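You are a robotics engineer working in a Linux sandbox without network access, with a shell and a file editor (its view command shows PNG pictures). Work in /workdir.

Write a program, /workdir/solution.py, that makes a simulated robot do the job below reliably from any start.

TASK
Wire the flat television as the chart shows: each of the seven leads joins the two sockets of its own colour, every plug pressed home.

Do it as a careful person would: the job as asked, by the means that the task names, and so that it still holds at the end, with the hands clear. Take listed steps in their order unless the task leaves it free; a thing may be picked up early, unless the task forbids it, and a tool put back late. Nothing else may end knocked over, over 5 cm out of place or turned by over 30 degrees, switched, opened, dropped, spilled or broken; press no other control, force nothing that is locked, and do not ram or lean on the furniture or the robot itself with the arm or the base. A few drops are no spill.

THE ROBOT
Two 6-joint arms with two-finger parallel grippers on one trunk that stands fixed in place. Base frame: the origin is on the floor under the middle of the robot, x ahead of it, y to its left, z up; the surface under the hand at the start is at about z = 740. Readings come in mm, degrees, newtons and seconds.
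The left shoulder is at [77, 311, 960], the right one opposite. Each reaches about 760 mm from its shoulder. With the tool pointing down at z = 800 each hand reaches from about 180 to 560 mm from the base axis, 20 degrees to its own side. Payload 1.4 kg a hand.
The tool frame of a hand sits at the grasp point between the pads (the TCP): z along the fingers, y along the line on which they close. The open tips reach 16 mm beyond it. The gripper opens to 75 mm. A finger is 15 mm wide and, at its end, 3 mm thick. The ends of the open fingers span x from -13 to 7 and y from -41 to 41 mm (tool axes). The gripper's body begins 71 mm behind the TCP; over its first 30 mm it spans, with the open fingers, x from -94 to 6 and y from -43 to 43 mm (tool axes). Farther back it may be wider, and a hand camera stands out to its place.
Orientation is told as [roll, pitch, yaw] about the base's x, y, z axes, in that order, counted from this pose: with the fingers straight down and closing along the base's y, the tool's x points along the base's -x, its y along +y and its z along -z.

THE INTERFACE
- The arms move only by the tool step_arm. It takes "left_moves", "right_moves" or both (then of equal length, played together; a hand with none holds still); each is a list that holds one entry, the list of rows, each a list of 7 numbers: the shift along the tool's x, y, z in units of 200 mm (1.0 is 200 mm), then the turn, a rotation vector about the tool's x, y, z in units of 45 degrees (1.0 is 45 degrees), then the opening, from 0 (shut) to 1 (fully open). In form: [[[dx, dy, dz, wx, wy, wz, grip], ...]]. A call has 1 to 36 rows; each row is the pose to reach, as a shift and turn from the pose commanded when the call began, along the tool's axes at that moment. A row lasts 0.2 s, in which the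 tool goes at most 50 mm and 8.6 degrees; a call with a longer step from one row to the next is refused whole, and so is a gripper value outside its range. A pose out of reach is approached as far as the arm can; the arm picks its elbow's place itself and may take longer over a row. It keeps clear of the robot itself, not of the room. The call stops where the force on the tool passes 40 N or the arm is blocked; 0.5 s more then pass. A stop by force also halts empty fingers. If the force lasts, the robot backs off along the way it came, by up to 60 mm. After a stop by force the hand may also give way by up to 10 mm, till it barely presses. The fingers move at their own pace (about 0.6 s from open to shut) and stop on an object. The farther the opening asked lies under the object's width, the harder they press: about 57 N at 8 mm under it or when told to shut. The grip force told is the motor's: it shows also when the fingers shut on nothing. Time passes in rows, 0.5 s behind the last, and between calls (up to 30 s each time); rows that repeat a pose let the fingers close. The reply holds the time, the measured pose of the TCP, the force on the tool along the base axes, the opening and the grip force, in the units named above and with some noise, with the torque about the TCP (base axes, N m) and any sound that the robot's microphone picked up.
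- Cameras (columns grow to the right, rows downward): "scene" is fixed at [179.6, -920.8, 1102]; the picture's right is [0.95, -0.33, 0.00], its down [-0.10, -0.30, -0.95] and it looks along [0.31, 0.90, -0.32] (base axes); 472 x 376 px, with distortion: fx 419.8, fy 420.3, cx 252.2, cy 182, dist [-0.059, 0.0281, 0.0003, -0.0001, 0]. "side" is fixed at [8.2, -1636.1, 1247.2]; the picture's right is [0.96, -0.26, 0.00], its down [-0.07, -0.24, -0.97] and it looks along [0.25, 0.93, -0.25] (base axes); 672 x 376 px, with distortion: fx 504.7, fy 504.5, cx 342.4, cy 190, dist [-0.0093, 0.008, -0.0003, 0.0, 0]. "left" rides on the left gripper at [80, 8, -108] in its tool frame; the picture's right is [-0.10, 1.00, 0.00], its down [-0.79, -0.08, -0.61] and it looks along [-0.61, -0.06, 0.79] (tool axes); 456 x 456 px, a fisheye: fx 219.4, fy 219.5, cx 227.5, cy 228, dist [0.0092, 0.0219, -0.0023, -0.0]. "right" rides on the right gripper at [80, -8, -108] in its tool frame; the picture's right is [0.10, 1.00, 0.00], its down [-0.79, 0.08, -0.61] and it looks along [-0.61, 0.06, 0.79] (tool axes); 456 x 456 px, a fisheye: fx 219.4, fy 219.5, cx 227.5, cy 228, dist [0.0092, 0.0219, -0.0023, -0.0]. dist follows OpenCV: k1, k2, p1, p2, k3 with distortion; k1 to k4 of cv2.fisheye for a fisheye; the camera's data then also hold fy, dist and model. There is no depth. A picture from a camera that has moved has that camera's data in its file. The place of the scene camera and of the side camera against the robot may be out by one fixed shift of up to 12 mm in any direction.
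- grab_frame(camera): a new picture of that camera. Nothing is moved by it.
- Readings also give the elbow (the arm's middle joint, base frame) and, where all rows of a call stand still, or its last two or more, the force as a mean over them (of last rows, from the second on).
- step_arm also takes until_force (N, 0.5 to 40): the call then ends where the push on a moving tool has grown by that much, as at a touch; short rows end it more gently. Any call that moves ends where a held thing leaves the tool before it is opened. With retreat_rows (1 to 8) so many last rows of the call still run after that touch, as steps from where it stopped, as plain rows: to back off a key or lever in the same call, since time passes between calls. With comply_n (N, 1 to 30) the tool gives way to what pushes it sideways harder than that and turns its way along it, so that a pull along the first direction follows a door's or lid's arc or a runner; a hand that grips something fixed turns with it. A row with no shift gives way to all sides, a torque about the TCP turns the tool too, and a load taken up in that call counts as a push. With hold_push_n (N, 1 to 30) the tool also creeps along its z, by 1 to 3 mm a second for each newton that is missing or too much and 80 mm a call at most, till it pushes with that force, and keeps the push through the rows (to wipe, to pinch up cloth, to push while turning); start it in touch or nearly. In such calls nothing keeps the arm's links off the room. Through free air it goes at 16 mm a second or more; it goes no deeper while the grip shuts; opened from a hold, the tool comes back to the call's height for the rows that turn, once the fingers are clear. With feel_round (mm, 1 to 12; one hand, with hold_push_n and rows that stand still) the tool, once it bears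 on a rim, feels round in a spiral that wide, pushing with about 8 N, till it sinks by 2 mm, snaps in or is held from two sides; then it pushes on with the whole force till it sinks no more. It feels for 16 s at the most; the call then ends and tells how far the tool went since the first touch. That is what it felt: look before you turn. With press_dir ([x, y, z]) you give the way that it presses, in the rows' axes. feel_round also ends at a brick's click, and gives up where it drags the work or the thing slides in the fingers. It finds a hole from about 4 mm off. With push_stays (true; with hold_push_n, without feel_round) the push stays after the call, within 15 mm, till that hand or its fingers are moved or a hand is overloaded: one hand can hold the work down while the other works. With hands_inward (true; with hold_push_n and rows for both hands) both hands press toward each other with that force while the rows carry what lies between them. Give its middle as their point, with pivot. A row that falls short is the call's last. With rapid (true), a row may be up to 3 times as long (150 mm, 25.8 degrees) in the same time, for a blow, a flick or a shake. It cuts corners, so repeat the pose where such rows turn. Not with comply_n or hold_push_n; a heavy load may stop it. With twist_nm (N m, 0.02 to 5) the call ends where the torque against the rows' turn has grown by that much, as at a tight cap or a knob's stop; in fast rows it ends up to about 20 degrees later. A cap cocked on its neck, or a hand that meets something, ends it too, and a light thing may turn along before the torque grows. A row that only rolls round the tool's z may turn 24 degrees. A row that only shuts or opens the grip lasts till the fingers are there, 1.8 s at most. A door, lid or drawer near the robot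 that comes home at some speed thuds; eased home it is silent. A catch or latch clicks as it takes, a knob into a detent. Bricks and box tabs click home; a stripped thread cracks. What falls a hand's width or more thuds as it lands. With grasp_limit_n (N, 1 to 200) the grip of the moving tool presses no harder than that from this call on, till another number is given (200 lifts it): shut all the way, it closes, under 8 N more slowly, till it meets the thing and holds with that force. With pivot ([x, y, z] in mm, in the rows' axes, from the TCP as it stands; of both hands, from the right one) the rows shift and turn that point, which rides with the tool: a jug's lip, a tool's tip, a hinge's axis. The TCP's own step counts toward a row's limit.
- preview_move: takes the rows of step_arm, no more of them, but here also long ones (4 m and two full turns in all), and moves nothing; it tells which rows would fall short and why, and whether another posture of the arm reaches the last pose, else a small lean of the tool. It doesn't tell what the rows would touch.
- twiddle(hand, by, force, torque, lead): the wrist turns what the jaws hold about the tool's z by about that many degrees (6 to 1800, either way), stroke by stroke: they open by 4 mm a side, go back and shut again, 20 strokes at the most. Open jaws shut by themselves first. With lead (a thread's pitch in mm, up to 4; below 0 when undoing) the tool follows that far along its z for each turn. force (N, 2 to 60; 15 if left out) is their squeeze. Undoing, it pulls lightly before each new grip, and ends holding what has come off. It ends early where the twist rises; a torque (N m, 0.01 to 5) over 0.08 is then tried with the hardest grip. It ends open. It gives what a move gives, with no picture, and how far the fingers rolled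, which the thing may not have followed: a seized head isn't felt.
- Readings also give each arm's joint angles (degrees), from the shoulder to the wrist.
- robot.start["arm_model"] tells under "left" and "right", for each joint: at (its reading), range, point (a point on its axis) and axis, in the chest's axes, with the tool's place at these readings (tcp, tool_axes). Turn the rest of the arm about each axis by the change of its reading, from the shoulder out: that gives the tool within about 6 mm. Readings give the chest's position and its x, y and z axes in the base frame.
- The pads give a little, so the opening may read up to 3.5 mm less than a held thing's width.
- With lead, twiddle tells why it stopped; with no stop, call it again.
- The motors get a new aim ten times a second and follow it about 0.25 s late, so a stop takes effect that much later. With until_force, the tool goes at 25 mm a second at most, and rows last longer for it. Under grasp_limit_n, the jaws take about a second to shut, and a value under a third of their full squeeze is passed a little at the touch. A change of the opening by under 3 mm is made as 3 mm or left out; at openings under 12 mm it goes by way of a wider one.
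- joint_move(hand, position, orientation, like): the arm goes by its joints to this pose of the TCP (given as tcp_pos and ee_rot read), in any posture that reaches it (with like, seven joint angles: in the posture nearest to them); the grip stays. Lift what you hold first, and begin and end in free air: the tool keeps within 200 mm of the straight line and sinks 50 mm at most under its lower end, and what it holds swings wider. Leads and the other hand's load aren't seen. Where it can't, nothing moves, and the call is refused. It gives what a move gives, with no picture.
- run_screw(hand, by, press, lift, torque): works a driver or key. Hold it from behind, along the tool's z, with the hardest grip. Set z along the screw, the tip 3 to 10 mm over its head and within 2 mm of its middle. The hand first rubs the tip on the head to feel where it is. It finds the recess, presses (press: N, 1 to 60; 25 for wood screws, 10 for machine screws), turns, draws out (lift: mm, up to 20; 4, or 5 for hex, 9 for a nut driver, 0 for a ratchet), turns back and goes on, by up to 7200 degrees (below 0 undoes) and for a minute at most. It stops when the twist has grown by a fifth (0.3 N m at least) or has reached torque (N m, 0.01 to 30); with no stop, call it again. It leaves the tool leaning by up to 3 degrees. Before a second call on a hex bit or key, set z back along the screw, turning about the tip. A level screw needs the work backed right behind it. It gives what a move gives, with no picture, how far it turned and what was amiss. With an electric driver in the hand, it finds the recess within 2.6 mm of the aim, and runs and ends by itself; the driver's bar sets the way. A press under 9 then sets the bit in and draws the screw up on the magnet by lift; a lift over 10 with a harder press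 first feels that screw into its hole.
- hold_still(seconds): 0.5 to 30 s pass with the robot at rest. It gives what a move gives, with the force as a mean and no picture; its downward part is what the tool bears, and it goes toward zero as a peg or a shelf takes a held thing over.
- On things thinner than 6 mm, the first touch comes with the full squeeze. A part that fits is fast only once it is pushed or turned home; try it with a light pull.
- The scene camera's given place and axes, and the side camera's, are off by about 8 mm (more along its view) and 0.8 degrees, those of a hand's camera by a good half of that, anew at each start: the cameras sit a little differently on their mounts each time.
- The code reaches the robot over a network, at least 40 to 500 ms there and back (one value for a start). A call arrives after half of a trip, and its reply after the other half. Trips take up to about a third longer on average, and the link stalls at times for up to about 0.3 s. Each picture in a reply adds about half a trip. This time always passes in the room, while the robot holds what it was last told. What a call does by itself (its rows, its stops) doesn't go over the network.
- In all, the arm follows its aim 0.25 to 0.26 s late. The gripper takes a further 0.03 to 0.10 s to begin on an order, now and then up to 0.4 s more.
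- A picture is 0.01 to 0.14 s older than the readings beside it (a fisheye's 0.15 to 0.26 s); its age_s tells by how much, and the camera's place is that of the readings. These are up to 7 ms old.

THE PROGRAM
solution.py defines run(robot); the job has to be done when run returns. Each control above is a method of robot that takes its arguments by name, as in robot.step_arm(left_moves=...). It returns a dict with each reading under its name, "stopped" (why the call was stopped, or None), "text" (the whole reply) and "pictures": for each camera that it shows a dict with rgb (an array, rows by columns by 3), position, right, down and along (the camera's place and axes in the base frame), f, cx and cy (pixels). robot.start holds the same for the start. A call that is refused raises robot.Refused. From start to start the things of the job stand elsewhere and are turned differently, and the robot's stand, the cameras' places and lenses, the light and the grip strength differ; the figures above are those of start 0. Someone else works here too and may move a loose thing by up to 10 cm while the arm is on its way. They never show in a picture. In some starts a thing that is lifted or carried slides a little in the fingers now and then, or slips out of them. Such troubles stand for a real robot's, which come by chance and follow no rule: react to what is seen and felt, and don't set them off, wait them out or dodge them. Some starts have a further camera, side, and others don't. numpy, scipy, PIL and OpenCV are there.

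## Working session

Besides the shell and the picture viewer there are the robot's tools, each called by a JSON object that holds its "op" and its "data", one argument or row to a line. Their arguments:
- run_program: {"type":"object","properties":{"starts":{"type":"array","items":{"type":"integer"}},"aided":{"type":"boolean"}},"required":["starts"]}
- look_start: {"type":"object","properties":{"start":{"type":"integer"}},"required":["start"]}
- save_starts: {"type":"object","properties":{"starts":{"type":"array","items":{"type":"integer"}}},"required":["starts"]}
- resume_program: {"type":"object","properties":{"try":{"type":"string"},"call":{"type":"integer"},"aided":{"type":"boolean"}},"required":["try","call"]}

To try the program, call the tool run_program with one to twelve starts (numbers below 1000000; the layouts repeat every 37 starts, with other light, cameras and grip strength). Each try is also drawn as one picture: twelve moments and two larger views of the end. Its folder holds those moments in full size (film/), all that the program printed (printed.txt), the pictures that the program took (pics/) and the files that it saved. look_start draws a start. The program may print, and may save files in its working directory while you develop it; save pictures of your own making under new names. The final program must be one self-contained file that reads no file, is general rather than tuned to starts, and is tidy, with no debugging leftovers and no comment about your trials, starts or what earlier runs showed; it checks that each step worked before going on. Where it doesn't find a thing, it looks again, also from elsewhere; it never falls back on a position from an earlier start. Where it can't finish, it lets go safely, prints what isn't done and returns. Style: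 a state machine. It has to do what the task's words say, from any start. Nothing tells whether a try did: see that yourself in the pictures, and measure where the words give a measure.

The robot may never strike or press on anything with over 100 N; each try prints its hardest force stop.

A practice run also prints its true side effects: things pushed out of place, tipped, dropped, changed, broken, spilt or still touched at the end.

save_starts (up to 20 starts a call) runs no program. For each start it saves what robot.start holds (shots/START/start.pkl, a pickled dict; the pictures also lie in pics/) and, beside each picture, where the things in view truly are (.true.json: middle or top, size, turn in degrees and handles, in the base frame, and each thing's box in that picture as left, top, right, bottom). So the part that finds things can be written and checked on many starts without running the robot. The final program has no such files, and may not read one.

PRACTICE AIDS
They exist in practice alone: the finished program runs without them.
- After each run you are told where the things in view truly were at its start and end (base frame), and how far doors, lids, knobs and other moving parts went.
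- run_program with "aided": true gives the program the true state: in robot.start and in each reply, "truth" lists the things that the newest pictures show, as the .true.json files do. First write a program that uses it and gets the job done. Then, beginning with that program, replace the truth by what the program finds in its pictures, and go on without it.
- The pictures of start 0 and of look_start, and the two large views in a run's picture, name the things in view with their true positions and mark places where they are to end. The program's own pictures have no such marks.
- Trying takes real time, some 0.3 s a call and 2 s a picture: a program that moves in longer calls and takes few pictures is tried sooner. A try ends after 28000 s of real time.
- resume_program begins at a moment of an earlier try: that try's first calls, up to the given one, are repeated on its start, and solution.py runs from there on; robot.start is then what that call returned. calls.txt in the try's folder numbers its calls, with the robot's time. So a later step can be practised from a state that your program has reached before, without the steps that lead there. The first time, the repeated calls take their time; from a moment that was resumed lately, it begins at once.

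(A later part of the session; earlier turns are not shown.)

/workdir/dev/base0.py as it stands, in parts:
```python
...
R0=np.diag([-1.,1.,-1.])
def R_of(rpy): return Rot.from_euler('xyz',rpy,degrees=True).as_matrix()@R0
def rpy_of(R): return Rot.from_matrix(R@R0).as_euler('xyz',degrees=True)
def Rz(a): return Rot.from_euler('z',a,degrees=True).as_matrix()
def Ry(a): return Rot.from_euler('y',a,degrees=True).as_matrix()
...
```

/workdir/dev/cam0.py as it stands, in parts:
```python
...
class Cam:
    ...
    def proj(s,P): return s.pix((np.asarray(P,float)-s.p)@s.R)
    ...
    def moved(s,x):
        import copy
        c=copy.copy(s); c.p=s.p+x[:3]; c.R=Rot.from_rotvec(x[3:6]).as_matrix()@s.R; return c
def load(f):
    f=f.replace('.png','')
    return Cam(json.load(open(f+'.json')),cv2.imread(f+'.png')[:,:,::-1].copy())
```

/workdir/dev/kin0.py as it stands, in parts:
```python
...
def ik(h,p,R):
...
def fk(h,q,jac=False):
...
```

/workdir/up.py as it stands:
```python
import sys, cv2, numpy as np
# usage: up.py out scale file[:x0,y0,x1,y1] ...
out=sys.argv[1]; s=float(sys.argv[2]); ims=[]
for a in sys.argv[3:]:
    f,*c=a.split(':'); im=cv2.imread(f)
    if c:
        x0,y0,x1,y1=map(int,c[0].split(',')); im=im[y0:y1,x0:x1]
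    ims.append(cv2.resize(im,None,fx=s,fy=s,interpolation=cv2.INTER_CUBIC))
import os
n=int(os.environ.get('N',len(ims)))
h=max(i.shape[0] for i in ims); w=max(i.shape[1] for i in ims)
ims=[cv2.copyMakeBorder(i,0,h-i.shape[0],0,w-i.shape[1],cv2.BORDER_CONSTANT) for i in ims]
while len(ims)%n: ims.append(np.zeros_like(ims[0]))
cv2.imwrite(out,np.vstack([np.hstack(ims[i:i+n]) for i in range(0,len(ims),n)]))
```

View /workdir/v/c.png

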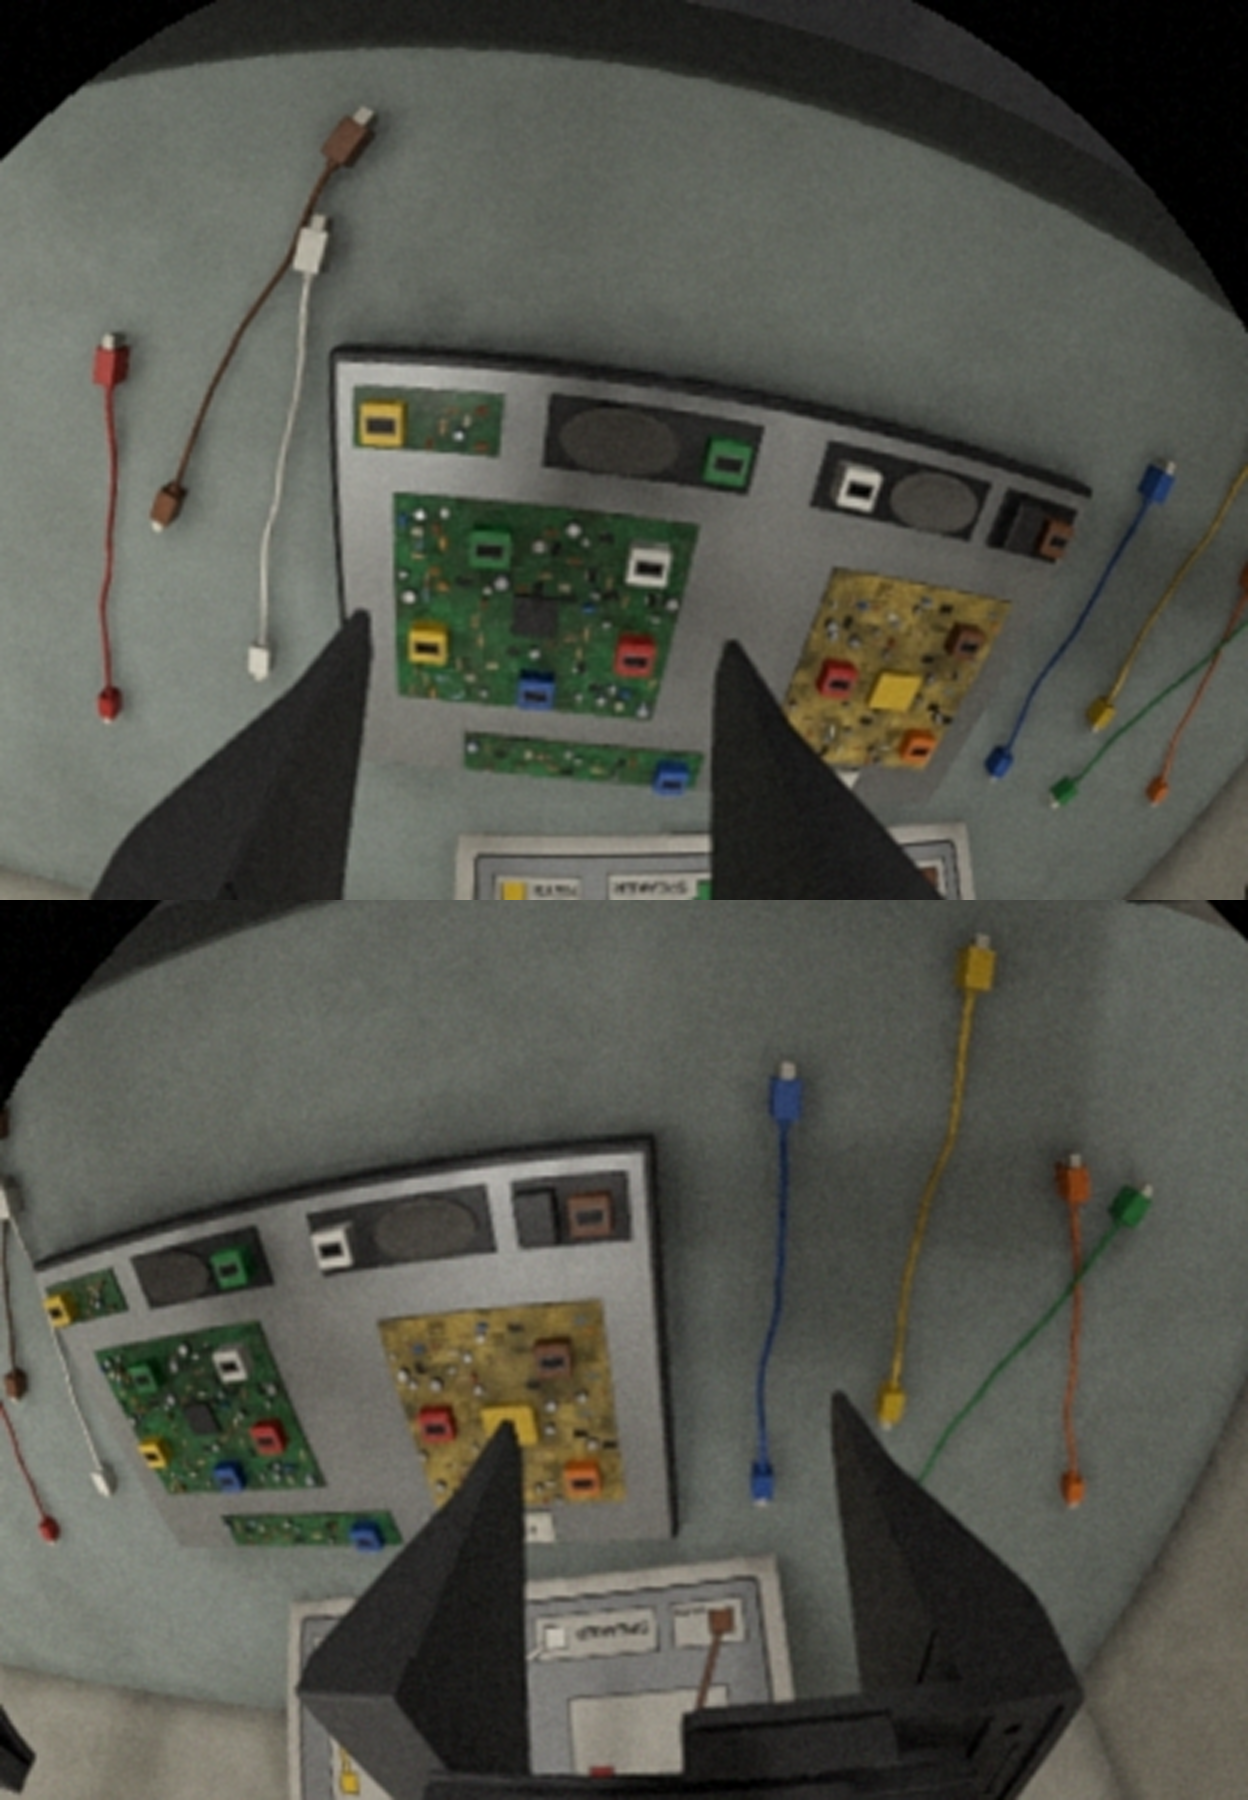

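```bash
cd /workdir; cat > dev/ba2.py <<'E'
from cam0 import *
from scipy.optimize import least_squares
np.set_printoptions(precision=1,suppress=True,linewidth=160)
S=dict(yK=(-88.3,-175.9),yM=(28.7,-153.1),gS=(-87.7,-20.5),gM=(-30.6,-123.2),wS=(-87.6,46.4),wM=(-29.9,-46.9),bM=(54,-93.7),bP=(111,-4.8),rM=(24.2,-44.1),rP=(24.1,74.6),oP=(69.1,154.7),oB=(112.7,59.2),nP=(-11.4,149.7),nI=(-88.3,177.6))
T=dict(b=[(271,285),(514,280)],n=[(195,-192),(387,-302)],o=[(304,448),(534,521)],r=[(299,-326),(546,-392)],y=[(200,376),(455,357)])
PL={}
for c,(a,b) in T.items():
    a=np.array(a+(748,),float);b=np.array(b+(748,),float);u=(b-a)/np.linalg.norm(b-a); PL[c+'0']=a+3.5*u; PL[c+'1']=b-3.5*u
L={'right':((40,0),dict(yK=(381,425),gS=(727,464),wS=(859,489),nI=(1057,541),gM=(489,550),wM=(649,568),yM=(427,647),rM=(635,661),bM=(535,696),bP=(671,783),rP=(840,682),nP=(968,645),oP=(920,751),n0=(346,143),n1=(167,502),r0=(110,366),r1=(108,703),b0=(1157,485),b1=(1000,762),y1=(1102,714),o1=(1158,789))),
'left':((0,40-300),dict(yK=(56,1311),gS=(229,1268),wS=(331,1249),nI=(590,1216),gM=(141,1379),wM=(229,1367),yM=(149,1455),rM=(266,1440),bM=(227,1479),bP=(366,1540),rP=(435,1427),nP=(553,1362),oP=(582,1483),b0=(785,1100),b1=(762,1480),y0=(977,968),y1=(891,1403),o0=(1072,1185),o1=(1073,1486),n1=(15,1384),r1=(48,1528)))}
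cams={k:load('shots/2/pics/000_'+k) for k in L}
def res(x):
    r=[]
    for i,k in enumerate(L):
        cam=cams[k].moved(x[5+6*i:11+6*i])
        for n,uv in L[k][1].items():
            X=PL[n] if n in PL else x[:3]+Rot.from_euler('z',x[3]).apply([*S[n],0])*x[4]
            r+=list((cam.proj(X)-((np.array(uv)+.5)/3-.5+L[k][0]))/.4)
    return np.r_[r,x[5:]/np.tile([6,6,6,.07,.07,.07],2)]
s=least_squares(res,np.r_[414,23,785,.03,1,np.zeros(12)],x_scale='jac'); x=s.x
sd=np.sqrt(np.diag(np.linalg.inv(s.jac.T@s.jac)))
print(x[:3],np.degrees(x[3]),x[4],sd[:5]*[1,1,1,57,100],np.std(s.fun)); print(x[5:].reshape(2,6)*[1,1,1,57.3,57.3,57.3])
for n in S: print(n,x[:3]+Rot.from_euler('z',x[3]).apply([*S[n],0])*x[4])
E
python3 dev/ba2.py
```

```text
[412.2  14.2 778.3] 0.6124203003060845 1.0041705164958403 [0.5 0.4 0.8 0.1 0.3] 0.8266299137958054
[[  3.2   5.4  -9.9  -1.6   0.3   0.8]
 [-10.   -4.4   2.5   0.7  -1.    3.9]]
yK [ 325.4 -163.4  778.3]
yM [ 442.6 -139.2  778.3]
gS [324.3  -7.4 778.3]
gM [ 382.8 -109.9  778.3]
wS [323.7  59.8 778.3]
wM [382.7 -33.2 778.3]
bM [467.4 -79.3 778.3]
bP [523.7  10.5 778.3]
rM [437.  -29.8 778.3]
rP [435.6  89.3 778.3]
oP [479.9 170.3 778.3]
oB [524.7  74.8 778.3]
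nP [399.1 164.4 778.3]
nI [321.6 191.6 778.3]
```

```bash
cd /workdir; cat > dev/base1.py <<'E'
np.set_printoptions(precision=1,suppress=True,linewidth=200)
DB=np.array([.35,1.3,1.05,.8,.5,.65])
class Bot:
    def __init__(s,robot):
        s.r=robot; s.last=robot.start; s.truth=robot.start.get('truth')
        s.grip={h:s.last[h+'_finger_gap']/75 for h in ('left','right')}
        s.qc={h:s.q(h) for h in ('left','right')}; s.db={h:DB.copy() for h in ('left','right')}
    def pose(s,h): return np.array(s.last[h+'_tcp_pos'],float),R_of(s.last[h+'_ee_rot'])
    def q(s,h): return np.array(s.last[h+'_joint angles'])[[0,1,3,4,5,6]]
    def show(s,h,tag=''):
        r=s.last
        extra=[l for l in r['text'].split('\n') if not l.startswith(('time_s','left_','right_','chest','left j','right j'))]
        print(tag,'t',r['time_s'],h[0],r[h+'_tcp_pos'],r[h+'_ee_rot'],'F',r[h+'_force'],'gap',r[h+'_finger_gap'],r[h+'_gripper_force'],r['stopped'] or '',extra or '')
    def pic(s,*cs):
        for c in cs:
            rep=s.r.grab_frame(camera=c); s.truth=rep.get('truth') or s.truth
        return rep['pictures'][c]
    def play(s,h,poses,grip=None,sync=True,tag='',**kw):
        p0,Rc=fk(h,s.qc[h]); q0=s.q(h)
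        if grip is not None: s.grip[h]=grip
        rows=[[float(x) for x in (*(Rc.T@(p-p0)/200),*(Rot.from_matrix(Rc.T@R).as_rotvec(degrees=True)/45),s.grip[h])] for p,R in poses]
        s.last=rep=s.r.step_arm(**{h+'_moves':[rows]},**kw); s.truth=rep.get('truth') or s.truth
        qe=ik(h,*poses[-1]); q=s.q(h)
        s.qc[h]=q if qe is None else qe
        if sync: s.qc[h]=np.clip(s.qc[h],q-s.db[h],q+s.db[h])
        if tag is not None: s.show(h,tag)
        return rep
    def line(s,h,p,R,step=35,astep=7):
        p0,Rc=fk(h,s.qc[h]); w=Rot.from_matrix(Rc.T@R).as_rotvec(degrees=True)
        n=int(min(32,max(1,np.ceil(np.linalg.norm(p-p0)/step),np.ceil(np.linalg.norm(w)/astep))))
        return [(p0+(p-p0)*k/n,Rc@Rot.from_rotvec(w*k/n,degrees=True).as_matrix()) for k in range(1,n+1)]
    def move(s,h,p,R,grip=None,step=35,hold=1,tag='move',**kw):
        p=np.array(p,float); P=s.line(h,p,R,step)
        return s.play(h,P+P[-1:]*hold,grip,tag=tag and '%s %s %s'%(tag,p,rpy_of(R)),**kw)
    def fine(s,h,p,R,grip=None,n=2,tag='fine'):
        p=np.array(p,float); qd=ik(h,p,R)
        for i in range(n):
            q=s.q(h); e=qd-q
            if i and np.linalg.norm(s.pose(h)[0]-p)<.6: break
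            sg=np.where(abs(e)>.12,np.sign(e),0)
            qc=qd+sg*s.db[h]
            P=s.line(h,*fk(h,qc)); P+=P[-1:]*2
            s.play(h,P,grip,sync=False,tag=None)
            q1=s.q(h); moved=(q1-q)*sg>.15
            s.qc[h]=np.where(moved,q1+sg*s.db[h],np.clip(qc,q1-s.db[h],q1+s.db[h]))
        if tag: s.show(h,'%s(%d) err %s'%(tag,i+1,s.pose(h)[0]-p))
    def setgrip(s,h,g,**kw): return s.play(h,[fk(h,s.qc[h])],g,tag='grip',**kw)
    def plug(s,col,near):
        c=[t for t in s.truth if t['name']==col+' plug']
        return min(c,key=lambda t:np.linalg.norm(np.array(t['centre'])-near))
E
cat dev/base0.py dev/kin0.py dev/base1.py > solution.py; cat >> solution.py <<'E'
def run(robot):
    b=Bot(robot); h='right'
    c=np.array([302.4,-327,748]); R=Rz(-15)@Ry(36)@R0; G=np.array([-3,0,10.])
    b.move(h,[320,-300,900],Rz(-15)@R0,grip=.45)
    b.move(h,c+[0,0,60]-R@G,R); b.fine(h,c+[0,0,40]-R@G,R); b.pic(h,'side')
    b.fine(h,c+[0,0,22]-R@G,R); b.pic(h,'side')
    b.move(h,c+[0,0,-15]-R@G,R,step=3,until_force=6); b.pic(h,'side')
    b.setgrip(h,0); b.pic(h,'side')
    print(b.plug('red',c))
    b.move(h,c+[0,0,60]-R@G,R); b.pic(h,'side'); print(b.plug('red',c))
E
```

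```text
(no output)
```

{"op": "run_program", "data": {
  "starts": [2],
  "aided": true
}}

```text
start 2: the program ran to its end; ended at 21 s after 19 calls; force stops 0; side effects: flat red a is still touched; picture: runs/005_start2/film.png
truly, at the start (base frame, mm): brown lead middle [291.0, -249.0, 744.0]; brown plug middle [195.0, -192.0, 748.0], turned -123.0 degrees; brown plug middle [387.0, -302.0, 748.0], turned -120.0 degrees; orange lead middle [419.0, 484.0, 744.0]; orange plug middle [304.0, 448.0, 748.0], turned -72.0 degrees; orange plug middle [534.0, 521.0, 748.0], turned -73.0 degrees; red lead middle [423.0, -359.0, 744.0]; red plug middle [299.0, -326.0, 748.0], turned -105.0 degrees; red plug middle [546.0, -392.0, 748.0], turned -105.0 degrees; blue lead middle [393.0, 283.0, 744.0]; blue plug middle [271.0, 285.0, 748.0], turned -91.0 degrees; blue plug middle [514.0, 280.0, 748.0], turned -91.0 degrees; yellow lead middle [327.0, 366.0, 744.0]; yellow plug middle [200.0, 376.0, 748.0], turned -94.0 degrees; yellow plug middle [455.0, 357.0, 748.0], turned -94.0 degrees; white lead middle [367.0, -230.0, 744.0]
truly, at the end (base frame, mm): brown lead middle [291.0, -249.0, 744.0]; brown plug middle [195.0, -192.0, 748.0], turned -123.0 degrees; brown plug middle [387.0, -302.0, 748.0], turned -120.0 degrees; orange lead middle [419.0, 484.0, 744.0]; orange plug middle [304.0, 448.0, 748.0], turned -72.0 degrees; orange plug middle [534.0, 521.0, 748.0], turned -73.0 degrees; red lead middle [418.0, -356.0, 773.0]; red plug middle [299.0, -324.0, 806.0], turned -104.0 degrees; red plug middle [538.0, -389.0, 748.0], turned -107.0 degrees; blue lead middle [393.0, 283.0, 744.0]; blue plug middle [271.0, 285.0, 748.0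], turned -91.0 degrees; blue plug middle [514.0, 280.0, 748.0], turned -91.0 degrees; yellow lead middle [327.0, 366.0, 744.0]; yellow plug middle [200.0, 376.0, 748.0], turned -94.0 degrees; yellow plug middle [455.0, 357.0, 748.0], turned -94.0 degrees; white lead middle [367.0, -230.0, 744.0]
move [ 320. -300.  900.] [  0.   0. -15.] t 2.3 r [318.7, -297.5, 899.4] [-0.1, 1.0, -15.5] F [3.5, 0.3, -0.2] gap 33.6 0.2  
move [ 305.7 -327.9  817.9] [  0.  36. -15.] t 4.5 r [307.0, -328.5, 817.6] [-0.9, 34.5, -15.2] F [-3.7, 2.9, 1.5] gap 33.6 0.0  
fine(2) err [1.3 0.7 0.8] t 7.3 r [307.0, -327.2, 798.7] [-0.3, 35.7, -15.3] F [4.4, -0.1, -2.4] gap 33.6 0.2  
fine(2) err [2.  0.4 0. ] t 11.1 r [307.7, -327.5, 779.9] [0.0, 35.7, -15.0] F [-2.3, 1.1, 0.0] gap 33.6 0.0  
move [ 305.7 -327.9  742.9] [  0.  36. -15.] t 15.8 r [305.9, -327.1, 758.7] [0.0, 36.0, -14.9] F [0.2, -0.4, 0.0] gap 33.3 0.1 stopped in row 14 (right hand): the force on the tool changed by as much as was asked; the commanded pose now lies on the row's line, as far along as the tool got ["stopped in row 14 (right hand): the force on the tool changed by as much as was asked; the commanded pose now lies on the row's line, as far along as the tool got"]
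grip t 17.9 r [305.9, -326.9, 758.8] [0.0, 36.1, -14.9] F [0.3, -0.5, 0.5] gap 12.0 58.4  
{'name': 'red plug', 'centre': [300.0, -324.0, 748.0], 'size': [13.0, 16.0, 27.0], 'yaw': -104.0, 'tilt': 90, 'foot_top_z': [740.0, 756.0]}
move [ 305.7 -327.9  817.9] [  0.  36. -15.] t 20.3 r [306.7, -326.8, 816.5] [0.0, 35.6, -14.8] F [2.1, -0.6, -1.8] gap 12.0 57.4  
{'name': 'red plug', 'centre': [299.0, -324.0, 806.0], 'size': [13.0, 16.0, 27.0], 'yaw': -104.0, 'tilt': 90, 'foot_top_z': [798.0, 814.0]}
```

```bash
cd /workdir; cat dev/base0.py dev/kin0.py dev/base1.py > solution.py; cat >> solution.py <<'E'
def run(robot):
    b=Bot(robot); h='right'; b.grip[h]=0
    S=np.array([437,-29.8,778.3]); beta=54; ax=np.array([np.sin(np.radians(beta)),0,np.cos(np.radians(beta))])
    b.move(h,[400,-300,900],R0)
    b.move(h,[400,-250,1000],Rz(30)@Ry(-50)@R0)
    R=Rz(90.6)@Ry(-50)@R0
    b.move(h,[437,-50,1000],R)
    b.move(h,[437,-35,830],R,step=20)
    b.move('left',[420,110,900],Rz(-70)@Ry(-10)@R0)
    def tip():
        t=b.plug('red',b.pose(h)[0]); x=np.array(t['centre'])+13.5*b.pose(h)[1]@ax
        print('   tip',x-S,t['yaw'],t['tilt']); return x
    def servo(off,R):
        for i in range(2):
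            b.fine(h,b.pose(h)[0]+S+off-tip(),R)
        tip()
    b.pic(h,'left','scene')
    servo(np.array([0,0,8]),R); b.pic(h,'left','scene')
    for k in range(6):
        p=fk(h,b.qc[h])[0]
        b.play(h,[(p-[0,0,z],fk(h,b.qc[h])[1]) for z in (2,4,6,6)],sync=False); tip()
    b.pic(h,'left','scene')
E
```

```text
(no output)
```

{"op": "resume_program", "data": {
  "try": "005_start2",
  "call": 17,
  "aided": true
}}

```text
start 2: the program ran to its end; ended at 54 s after 24 calls; force stops 0; side effects: flat red a is still touched; picture: runs/006_start2/film.png
truly, at the start (base frame, mm): brown lead middle [291.0, -249.0, 744.0]; brown plug middle [195.0, -192.0, 748.0], turned -123.0 degrees; brown plug middle [387.0, -302.0, 748.0], turned -120.0 degrees; orange lead middle [419.0, 484.0, 744.0]; orange plug middle [304.0, 448.0, 748.0], turned -72.0 degrees; orange plug middle [534.0, 521.0, 748.0], turned -73.0 degrees; red lead middle [423.0, -359.0, 744.0]; red plug middle [299.0, -326.0, 748.0], turned -105.0 degrees; red plug middle [546.0, -392.0, 748.0], turned -105.0 degrees; blue lead middle [393.0, 283.0, 744.0]; blue plug middle [271.0, 285.0, 748.0], turned -91.0 degrees; blue plug middle [514.0, 280.0, 748.0], turned -91.0 degrees; yellow lead middle [327.0, 366.0, 744.0]; yellow plug middle [200.0, 376.0, 748.0], turned -94.0 degrees; yellow plug middle [455.0, 357.0, 748.0], turned -94.0 degrees; white lead middle [367.0, -230.0, 744.0]
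truly, at the end (base frame, mm): brown lead middle [291.0, -249.0, 744.0]; brown plug middle [195.0, -192.0, 748.0], turned -123.0 degrees; brown plug middle [387.0, -302.0, 748.0], turned -120.0 degrees; orange lead middle [419.0, 484.0, 744.0]; orange plug middle [304.0, 448.0, 748.0], turned -72.0 degrees; orange plug middle [534.0, 521.0, 748.0], turned -73.0 degrees; red lead middle [448.0, 45.0, 811.0]; red plug middle [433.0, -28.0, 793.0], turned 1.0 degrees; red plug middle [443.0, 26.0, 772.0], turned -12.0 degrees; blue lead middle [393.0, 283.0, 744.0]; blue plug middle [271.0, 285.0, 748.0], turned -91.0 degrees; blue plug middle [514.0, 280.0, 748.0], turned -91.0 degrees; yellow lead middle [327.0, 366.0, 744.0]; yellow plug middle [200.0, 376.0, 748.0], turned -94.0 degrees; yellow plug middle [455.0, 357.0, 748.0], turned -94.0 degrees; white lead middle [367.0, -230.0, 744.0]
move [ 400. -300.  900.] [0. 0. 0.] t 22.5 r [391.6, -299.2, 897.9] [0.9, 3.2, -1.0] F [0.3, 1.4, -1.7] gap 12.0 57.9  
move [ 400. -250. 1000.] [  0. -50.  30.] t 25.3 r [403.7, -252.6, 1001.2] [-0.9, -49.3, 29.6] F [4.2, 0.0, 1.3] gap 12.0 58.0  
move [ 437.  -50. 1000.] [  0.  -50.   90.6] t 28.1 r [441.1, -51.9, 1009.7] [-3.8, -49.6, 92.6] F [-7.0, -1.0, -3.9] gap 12.0 58.5  
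move [437. -35. 830.] [  0.  -50.   90.6] t 30.9 r [440.9, -32.6, 846.2] [-2.9, -50.1, 93.4] F [0.1, 0.5, 2.0] gap 12.0 58.0  
move [420. 110. 900.] [  0. -10. -70.] t 34.2 l [416.2, 117.2, 902.9] [0.0, -9.1, -68.6] F [-6.5, 2.8, -1.3] gap 75.0 0.0  
   tip [ 7.5  3.9 40.2] 1.0 6
fine(2) err [-1.   0.6 -0.9] t 38.4 r [432.9, -34.9, 813.1] [0.4, -50.0, 90.4] F [-0.1, 0.3, -3.2] gap 12.0 58.2  
   tip [-3.   1.9  6.2] 1.0 6
fine(2) err [-4.4 -0.4 -2.3] t 41.2 r [431.5, -37.2, 812.6] [1.7, -49.7, 89.1] F [2.9, 1.9, -0.3] gap 12.0 58.1  
   tip [-5.3  0.8  6.2] 1.0 6
 t 44.3 r [430.1, -38.1, 811.2] [2.1, -49.6, 88.7] F [2.1, 0.6, 1.0] gap 12.0 58.5  
   tip [-6.3 -0.2  5.2] 1.0 6
 t 45.9 r [430.7, -37.7, 810.8] [1.9, -49.7, 88.9] F [0.2, 0.5, 2.2] gap 12.0 57.7  
   tip [-6.3 -0.2  5.2] 1.0 6
 t 47.5 r [429.9, -38.1, 806.9] [1.8, -49.8, 88.9] F [0.2, -0.3, 3.8] gap 12.0 57.6  
   tip [-6.3 -0.2  1.2] 1.0 6
 t 49.1 r [429.9, -37.8, 806.5] [2.2, -50.1, 88.5] F [-1.3, -2.4, 6.0] gap 12.0 57.9  
   tip [-6.3 -0.1  1.2] 1.0 6
 t 50.7 r [430.9, -36.3, 805.9] [2.4, -51.4, 88.6] F [-3.8, -2.4, 7.8] gap 12.0 57.7  
   tip [-5.3  1.2  1.2] 1.0 4
 t 52.4 r [430.9, -35.4, 805.3] [2.9, -52.1, 88.4] F [-2.9, -4.8, 9.6] gap 12.0 57.9  
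   tip [-4.4  1.4  1.2] 1.0 4
```

```bash
cd /workdir; P=runs/006_start2/pics; ls $P/*.png | xargs -n1 basename | tr '\n' ' '; N=3 python3 up.py v/a.png 1.35 $(ls $P/*.png | tail -6)
```

```text
030_right.png 031_left.png 032_scene.png 038_right.png 039_left.png 040_scene.png 048_right.png 050_left.png 051_scene.png 
```

View /workdir/v/a.png

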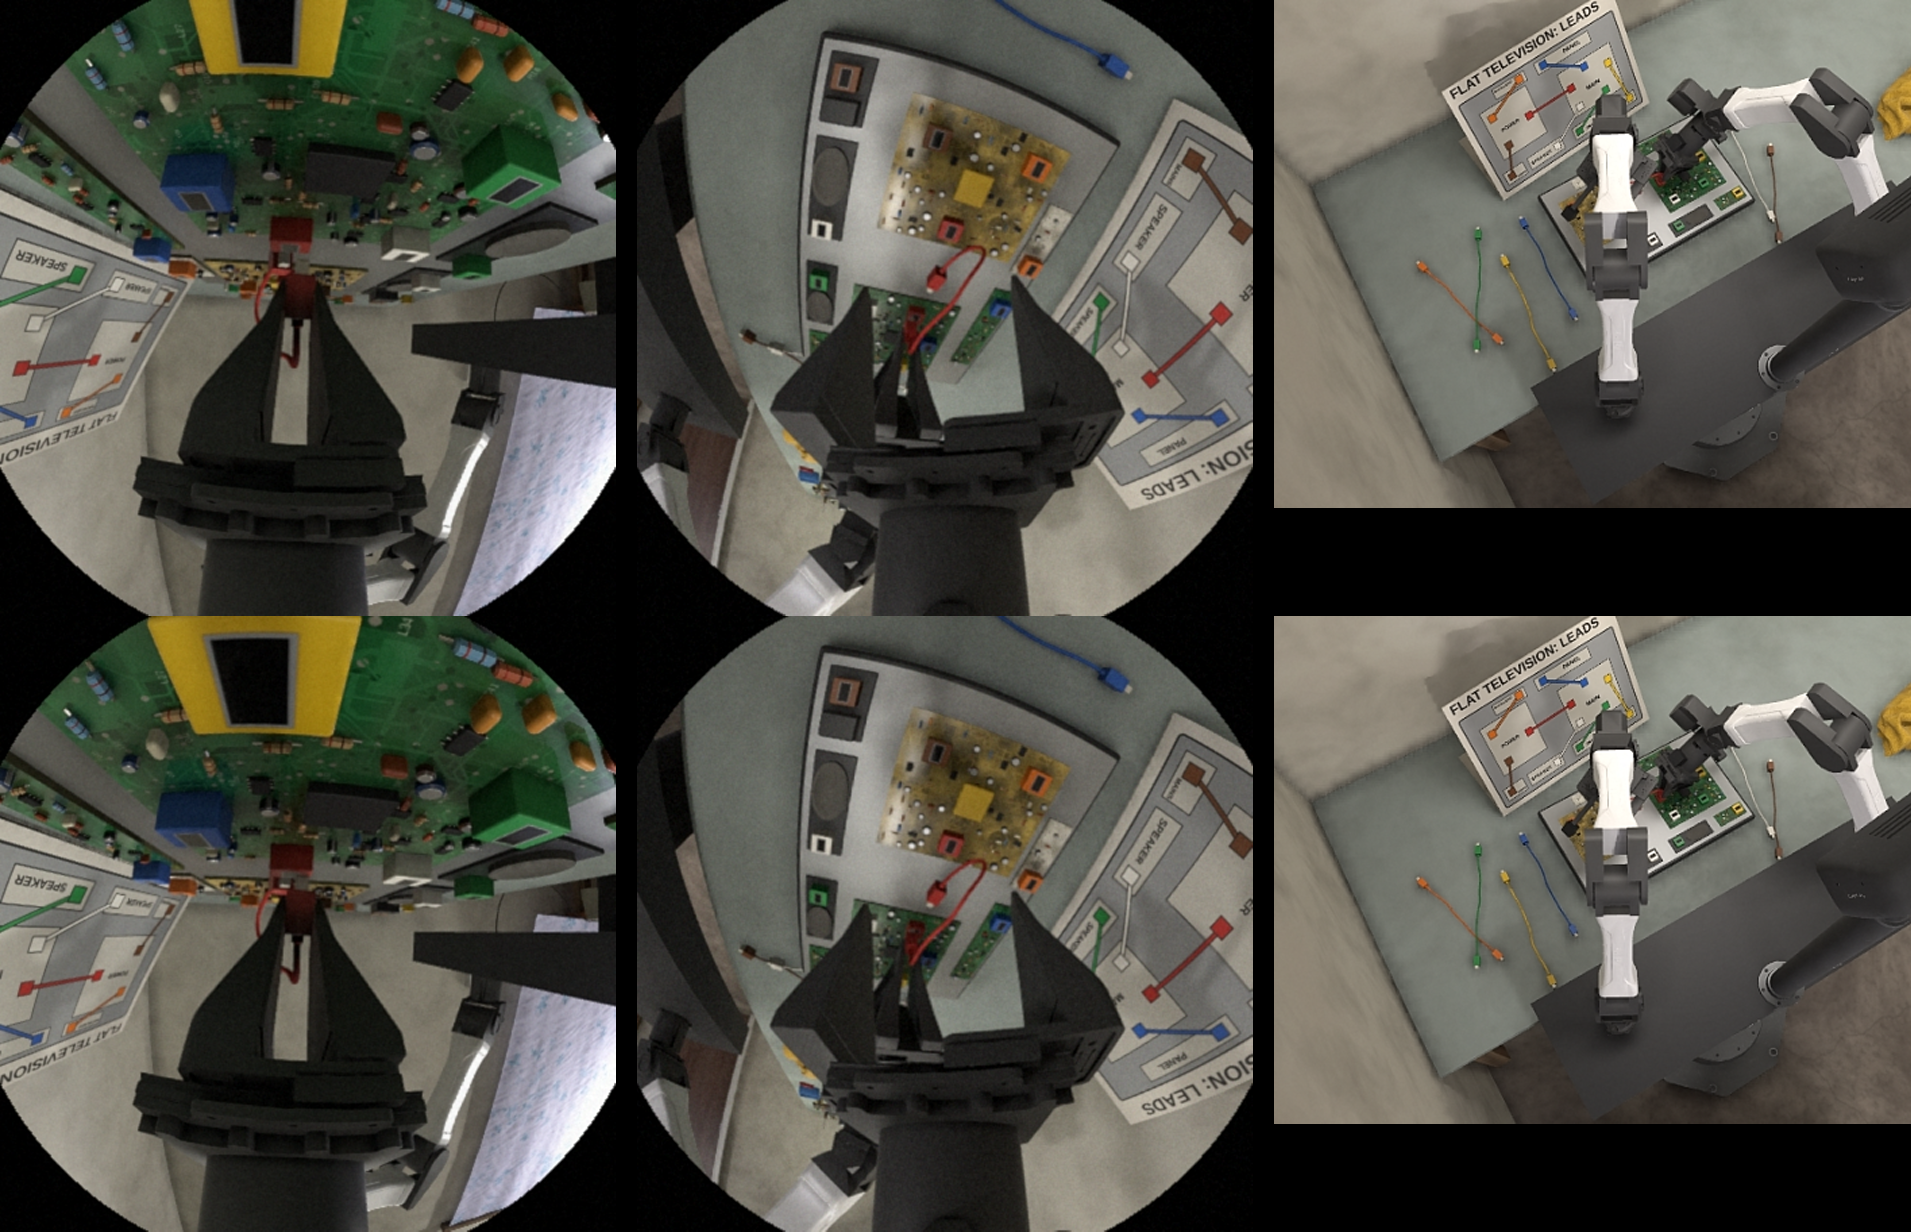

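```bash
cd /workdir; cat dev/base0.py dev/kin0.py dev/base1.py > solution.py; cat >> solution.py <<'E'
def run(robot):
    b=Bot(robot); out=[]
    for h,sg in (('right',1),('left',-1)):
        for p,R in (([350,-350*sg,900],R0),([430,-120*sg,900],Rz(90*sg)@Ry(-50)@R0),([500,-130*sg,900],Ry(-30)@R0),([330,-250*sg,950],Rz(30*sg)@Ry(-70)@R0)):
            p=np.array(p,float); P=b.line(h,p,R); b.play(h,P,sync=False,tag=None); q0=ik(h,p,R); o=[]
            for s in (4,-4,4):
                P=b.line(h,*fk(h,q0+s*np.array([1,1,-1,1,1,1])),step=15); b.play(h,P+P[-1:]*3,sync=False,tag=None); o.append(ik(h,*b.pose(h))-b.qc[h])
            out.append('%s half %s mid %s rep %s'%(h[0],np.round((o[1]-o[2])/2*[1,1,-1,1,1,1],2).tolist(),np.round((o[1]+o[2])/2,2).tolist(),np.round(o[0]-o[2],1).tolist()))
        b.move(h,[300,-400*sg,980],R0,tag=None)
    print('\n'.join(out))
E
```

```text
(no output)
```

{"op": "run_program", "data": {
  "starts": [0,2,5,9],
  "aided": true
}}

```text
start 0: the program ran to its end; ended at 76 s after 34 calls; force stops 0; side effects: none; picture: runs/007_start0/film.png
truly, at the start (base frame, mm): brown lead middle [603.0, -294.0, 744.0]; brown plug middle [500.0, -335.0, 748.0], turned -69.0 degrees; brown plug middle [706.0, -254.0, 748.0], turned -69.0 degrees; orange lead middle [415.0, 338.0, 744.0]; orange plug middle [306.0, 286.0, 748.0], turned -64.0 degrees; orange plug middle [524.0, 391.0, 748.0], turned -64.0 degrees; red lead middle [591.0, -430.0, 744.0]; red plug middle [470.0, -473.0, 748.0], turned -71.0 degrees; red plug middle [712.0, -388.0, 748.0], turned -71.0 degrees; blue lead middle [479.0, 258.0, 744.0]; blue plug middle [357.0, 267.0, 748.0], turned -94.0 degrees; blue plug middle [600.0, 248.0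, 748.0], turned -94.0 degrees; yellow lead middle [538.0, 290.0, 744.0]; yellow plug middle [410.0, 295.0, 748.0], turned -92.0 degrees; yellow plug middle [666.0, 287.0, 748.0], turned -92.0 degrees; white lead middle [489.0, -271.0, 744.0]
truly, at the end (base frame, mm): brown lead middle [603.0, -294.0, 744.0]; brown plug middle [500.0, -335.0, 748.0], turned -69.0 degrees; brown plug middle [706.0, -254.0, 748.0], turned -69.0 degrees; orange lead middle [415.0, 338.0, 744.0]; orange plug middle [306.0, 286.0, 748.0], turned -64.0 degrees; orange plug middle [524.0, 391.0, 748.0], turned -64.0 degrees; red lead middle [591.0, -430.0, 744.0]; red plug middle [470.0, -473.0, 748.0], turned -71.0 degrees; red plug middle [712.0, -388.0, 748.0], turned -71.0 degrees; blue lead middle [479.0, 258.0, 744.0]; blue plug middle [357.0, 267.0, 748.0], turned -94.0 degrees; blue plug middle [600.0, 248.0, 748.0], turned -94.0 degrees; yellow lead middle [538.0, 290.0, 744.0]; yellow plug middle [410.0, 295.0, 748.0], turned -92.0 degrees; yellow plug middle [666.0, 287.0, 748.0], turned -92.0 degrees; white lead middle [489.0, -271.0, 744.0]
r half [0.15, 1.06, 1.01, 0.55, 0.68, 0.55] mid [0.14, -0.14, 0.13, 0.32, 0.11, 0.05] rep [-0.1, 0.2, -0.4, -0.1, -0.1, -0.1]
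r half [0.19, 0.93, 0.77, 0.88, 0.86, 0.39] mid [-0.03, -0.14, 0.5, -0.05, -0.0, -0.05] rep [-0.0, 0.1, -0.3, 0.4, 0.0, -0.1]
r half [0.26, 1.61, 1.5, 1.2, 0.82, 0.75] mid [0.12, -0.01, 0.46, -0.03, -0.11, 0.08] rep [0.0, 0.3, -0.7, 0.5, 0.1, 0.0]
r half [0.47, 0.83, 0.92, 0.65, 0.82, 0.72] mid [-0.29, -0.41, 0.3, 0.38, -0.25, -0.32] rep [0.4, 1.2, 0.2, -1.3, 0.2, 0.4]
l half [0.27, 0.94, 1.02, 0.67, 0.66, 0.67] mid [0.22, 0.0, 0.22, -0.31, 0.06, 0.13] rep [-0.2, 0.1, 0.2, -0.1, -0.3, 0.1]
l half [0.3, 1.18, 0.8, 0.51, 0.96, 0.43] mid [-0.01, 0.09, 0.12, 0.37, -0.03, -0.25] rep [-0.0, 0.0, 0.4, -0.6, -0.1, 0.1]
l half [0.39, 1.41, 1.12, 0.66, 0.74, 0.44] mid [0.22, -0.13, 0.68, -0.26, 0.03, -0.02] rep [-0.1, 0.1, -0.4, 0.3, -0.1, -0.0]
l half [0.21, 0.88, 0.97, 0.57, 0.28, 0.26] mid [0.32, 0.36, 0.45, -0.6, 0.44, 0.04] rep [-0.5, 0.9, -0.4, -0.2, -0.6, -0.2]

start 2: the program ran to its end; ended at 76 s after 34 calls; force stops 0; side effects: none; picture: runs/007_start2/film.png
truly, at the start (base frame, mm): brown lead middle [291.0, -249.0, 744.0]; brown plug middle [195.0, -192.0, 748.0], turned -123.0 degrees; brown plug middle [387.0, -302.0, 748.0], turned -120.0 degrees; orange lead middle [419.0, 484.0, 744.0]; orange plug middle [304.0, 448.0, 748.0], turned -72.0 degrees; orange plug middle [534.0, 521.0, 748.0], turned -73.0 degrees; red lead middle [423.0, -359.0, 744.0]; red plug middle [299.0, -326.0, 748.0], turned -105.0 degrees; red plug middle [546.0, -392.0, 748.0], turned -105.0 degrees; blue lead middle [393.0, 283.0, 744.0]; blue plug middle [271.0, 285.0, 748.0], turned -91.0 degrees; blue plug middle [514.0, 280.0, 748.0], turned -91.0 degrees; yellow lead middle [327.0, 366.0, 744.0]; yellow plug middle [200.0, 376.0, 748.0],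 turned -94.0 degrees; yellow plug middle [455.0, 357.0, 748.0], turned -94.0 degrees; white lead middle [367.0, -230.0, 744.0]
truly, at the end (base frame, mm): brown lead middle [291.0, -249.0, 744.0]; brown plug middle [195.0, -192.0, 748.0], turned -123.0 degrees; brown plug middle [387.0, -302.0, 748.0], turned -120.0 degrees; orange lead middle [419.0, 484.0, 744.0]; orange plug middle [304.0, 448.0, 748.0], turned -72.0 degrees; orange plug middle [534.0, 521.0, 748.0], turned -73.0 degrees; red lead middle [423.0, -359.0, 744.0]; red plug middle [299.0, -326.0, 748.0], turned -105.0 degrees; red plug middle [546.0, -392.0, 748.0], turned -105.0 degrees; blue lead middle [393.0, 283.0, 744.0]; blue plug middle [271.0, 285.0, 748.0], turned -91.0 degrees; blue plug middle [514.0, 280.0, 748.0], turned -91.0 degrees; yellow lead middle [327.0, 366.0, 744.0]; yellow plug middle [200.0, 376.0, 748.0], turned -94.0 degrees; yellow plug middle [455.0, 357.0, 748.0], turned -94.0 degrees; white lead middle [367.0, -230.0, 744.0]
r half [0.08, 1.08, 0.84, 0.71, 0.8, 0.43] mid [-0.06, 0.03, 0.23, -0.08, -0.09, -0.3] rep [-0.2, -0.2, 0.3, -0.0, 0.0, 0.0]
r half [0.28, 1.16, 0.81, 0.72, 1.05, 0.6] mid [0.19, -0.2, 0.54, -0.54, 0.25, 0.39] rep [-0.3, 0.4, -0.6, 1.0, 0.0, -0.5]
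r half [0.18, 1.29, 1.1, 1.14, 0.56, 0.46] mid [0.02, 0.29, -0.03, -0.0, -0.07, -0.08] rep [-0.2, -0.2, 0.4, -0.3, -0.5, -0.2]
r half [0.7, 0.15, 0.96, 1.13, 1.22, 0.6] mid [0.57, -0.25, 0.39, -0.38, 0.6, 0.4] rep [0.4, -0.0, 0.0, 0.0, 0.4, -0.1]
l half [0.15, 0.91, 1.0, 0.61, 0.72, 0.55] mid [0.11, 0.06, -0.1, 0.19, 0.14, 0.22] rep [0.0, -0.1, -0.0, -0.1, -0.0, 0.2]
l half [0.3, 1.17, 1.19, 1.06, 0.96, 0.46] mid [-0.09, 0.2, -0.09, 0.34, 0.08, -0.29] rep [0.2, -0.0, 0.1, -0.0, -0.1, 0.5]
l half [0.19, 1.55, 1.6, 1.32, 0.68, 0.5] mid [-0.07, -0.02, 0.08, 0.28, -0.08, -0.09] rep [0.1, 0.2, -0.1, -0.2, 0.2, 0.1]
l half [0.53, 0.38, 1.05, 1.18, 0.89, 0.39] mid [0.31, -0.12, 0.1, 0.09, 0.43, -0.01] rep [-0.4, -0.1, 0.0, 0.3, -0.4, -0.3]

start 5: the program crashed; ended at 0 s after 1 calls; force stops 0; side effects: none; picture: runs/007_start5/film.png
truly, at the start (base frame, mm): brown lead middle [416.0, -224.0, 744.0]; brown plug middle [307.0, -204.0, 748.0], turned -101.0 degrees; brown plug middle [524.0, -246.0, 748.0], turned -104.0 degrees; orange lead middle [320.0, 538.0, 744.0]; orange plug middle [201.0, 559.0, 748.0], turned -100.0 degrees; orange plug middle [439.0, 517.0, 748.0], turned -100.0 degrees; red lead middle [319.0, -259.0, 744.0]; red plug middle [192.0, -275.0, 748.0], turned -83.0 degrees; red plug middle [446.0, -244.0, 748.0], turned -83.0 degrees; blue lead middle [321.0, 394.0, 744.0]; blue plug middle [202.0, 419.0, 748.0], turned -104.0 degrees; blue plug middle [440.0, 364.0, 748.0], turned -107.0 degrees; yellow lead middle [433.0, 380.0, 744.0]; yellow plug middle [306.0, 376.0, 748.0], turned -80.0 degrees; yellow plug middle [560.0, 370.0, 748.0], turned -95.0 degrees; white lead middle [333.0, -169.0, 744.0]
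truly, at the end (base frame, mm): brown lead middle [416.0, -224.0, 744.0]; brown plug middle [307.0, -204.0, 748.0], turned -101.0 degrees; brown plug middle [524.0, -246.0, 748.0], turned -104.0 degrees; orange lead middle [320.0, 538.0, 744.0]; orange plug middle [201.0, 559.0, 748.0], turned -100.0 degrees; orange plug middle [439.0, 517.0, 748.0], turned -100.0 degrees; red lead middle [319.0, -259.0, 744.0]; red plug middle [192.0, -275.0, 748.0], turned -83.0 degrees; red plug middle [446.0, -244.0, 748.0], turned -83.0 degrees; blue lead middle [321.0, 394.0, 744.0]; blue plug middle [202.0, 419.0, 748.0], turned -104.0 degrees; blue plug middle [440.0, 364.0, 748.0], turned -107.0 degrees; yellow lead middle [433.0, 380.0, 744.0]; yellow plug middle [306.0, 376.0, 748.0], turned -80.0 degrees; yellow plug middle [560.0, 370.0, 748.0], turned -95.0 degrees; white lead middle [333.0, -169.0, 744.0]
Traceback (most recent call last):
  File "solution.py", line 120, in run
    p=np.array(p,float); P=b.line(h,p,R); b.play(h,P,sync=False,tag=None); q0=ik(h,p,R); o=[]
                                          ~~~~~~^^^^^^^^^^^^^^^^^^^^^^^^^
  File "solution.py", line 87, in play
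    s.last=rep=s.r.step_arm(**{h+'_moves':[rows]},**kw); s.truth=rep.get('truth') or s.truth
               ~~~~~~~~~~~~^^^^^^^^^^^^^^^^^^^^^^^^^^^^
Refused: 1.0013333333333332 is not a number from 0 to 1

start 9: the program crashed; ended at 0 s after 1 calls; force stops 0; side effects: none; picture: runs/007_start9/film.png
truly, at the start (base frame, mm): brown lead middle [619.0, -281.0, 744.0]; brown plug middle [526.0, -340.0, 748.0], turned -57.0 degrees; brown plug middle [712.0, -221.0, 748.0], turned -57.0 degrees; orange lead middle [450.0, 478.0, 744.0]; orange plug middle [329.0, 491.0, 748.0], turned -96.0 degrees; orange plug middle [570.0, 465.0, 748.0], turned -96.0 degrees; red lead middle [499.0, -369.0, 744.0]; red plug middle [372.0, -355.0, 748.0], turned -96.0 degrees; red plug middle [627.0, -383.0, 748.0], turned -96.0 degrees; blue lead middle [453.0, 329.0, 744.0]; blue plug middle [332.0, 345.0, 748.0], turned -98.0 degrees; blue plug middle [573.0, 311.0, 748.0], turned -98.0 degrees; yellow lead middle [464.0, 374.0, 744.0]; yellow plug middle [337.0, 389.0, 748.0], turned -97.0 degrees; yellow plug middle [592.0, 359.0, 748.0], turned -97.0 degrees; white lead middle [518.0, -242.0, 744.0]
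truly, at the end (base frame, mm): brown lead middle [619.0, -281.0, 744.0]; brown plug middle [526.0, -340.0, 748.0], turned -57.0 degrees; brown plug middle [712.0, -221.0, 748.0], turned -57.0 degrees; orange lead middle [450.0, 478.0, 744.0]; orange plug middle [329.0, 491.0, 748.0], turned -96.0 degrees; orange plug middle [570.0, 465.0, 748.0], turned -96.0 degrees; red lead middle [499.0, -369.0, 744.0]; red plug middle [372.0, -355.0, 748.0], turned -96.0 degrees; red plug middle [627.0, -383.0, 748.0], turned -96.0 degrees; blue lead middle [453.0, 329.0, 744.0]; blue plug middle [332.0, 345.0, 748.0], turned -98.0 degrees; blue plug middle [573.0, 311.0, 748.0], turned -98.0 degrees; yellow lead middle [464.0, 374.0, 744.0]; yellow plug middle [337.0, 389.0, 748.0], turned -97.0 degrees; yellow plug middle [592.0, 359.0, 748.0], turned -97.0 degrees; white lead middle [518.0, -242.0, 744.0]
Traceback (most recent call last):
  File "solution.py", line 120, in run
    p=np.array(p,float); P=b.line(h,p,R); b.play(h,P,sync=False,tag=None); q0=ik(h,p,R); o=[]
                                          ~~~~~~^^^^^^^^^^^^^^^^^^^^^^^^^
  File "solution.py", line 87, in play
    s.last=rep=s.r.step_arm(**{h+'_moves':[rows]},**kw); s.truth=rep.get('truth') or s.truth
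               ~~~~~~~~~~~~^^^^^^^^^^^^^^^^^^^^^^^^^^^^
Refused: 1.0013333333333332 is not a number from 0 to 1
```

```bash
cd /workdir; sed -i "s|s.grip={h:s.last\[h+'_finger_gap'\]/75 for|s.grip={h:min(1,s.last[h+'_finger_gap']/75) for|" dev/base1.py; cat runs/006_start2/calls.txt | tail -14 | tr '\n' ';'; cat dev/base0.py dev/kin0.py dev/base1.py > dev/head.py; cat > dev/x1.py <<'E'
def run(robot):
    b=Bot(robot); h='right'; b.grip[h]=0
    S=np.array([437,-29.8,779.5]); beta=55.5; ax=np.array([np.sin(np.radians(beta)),0,np.cos(np.radians(beta))])
    def tip():
        t=b.plug('red',b.pose(h)[0]); x=np.array(t['centre'])+13.5*b.pose(h)[1]@ax
        print('   tip',x-S,t['yaw'],t['tilt']); return x
    tip()
    d=b.pose(h)[1].T@[0,0,-1]
    b.play(h,[fk(h,b.qc[h])]*3,hold_push_n=20,feel_round=6,press_dir=[float(x) for x in d]); tip()
    b.pic(h,'left')
    b.setgrip(h,.4); tip()
    p,R=b.pose(h); b.move(h,p-R[:,2]*40,R); tip(); b.pic(h,'left')
E
cat dev/head.py dev/x1.py > solution.py
```

```text
28 39.8 s step_arm;29 41.2 s step_arm;30 41.5 s grab_frame;31 42.0 s grab_frame;32 42.5 s grab_frame;33 44.3 s step_arm;34 45.9 s step_arm;35 47.5 s step_arm;36 49.1 s step_arm;37 50.7 s step_arm;38 52.4 s step_arm;39 52.7 s grab_frame;40 53.1 s grab_frame;41 53.6 s grab_frame;
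```

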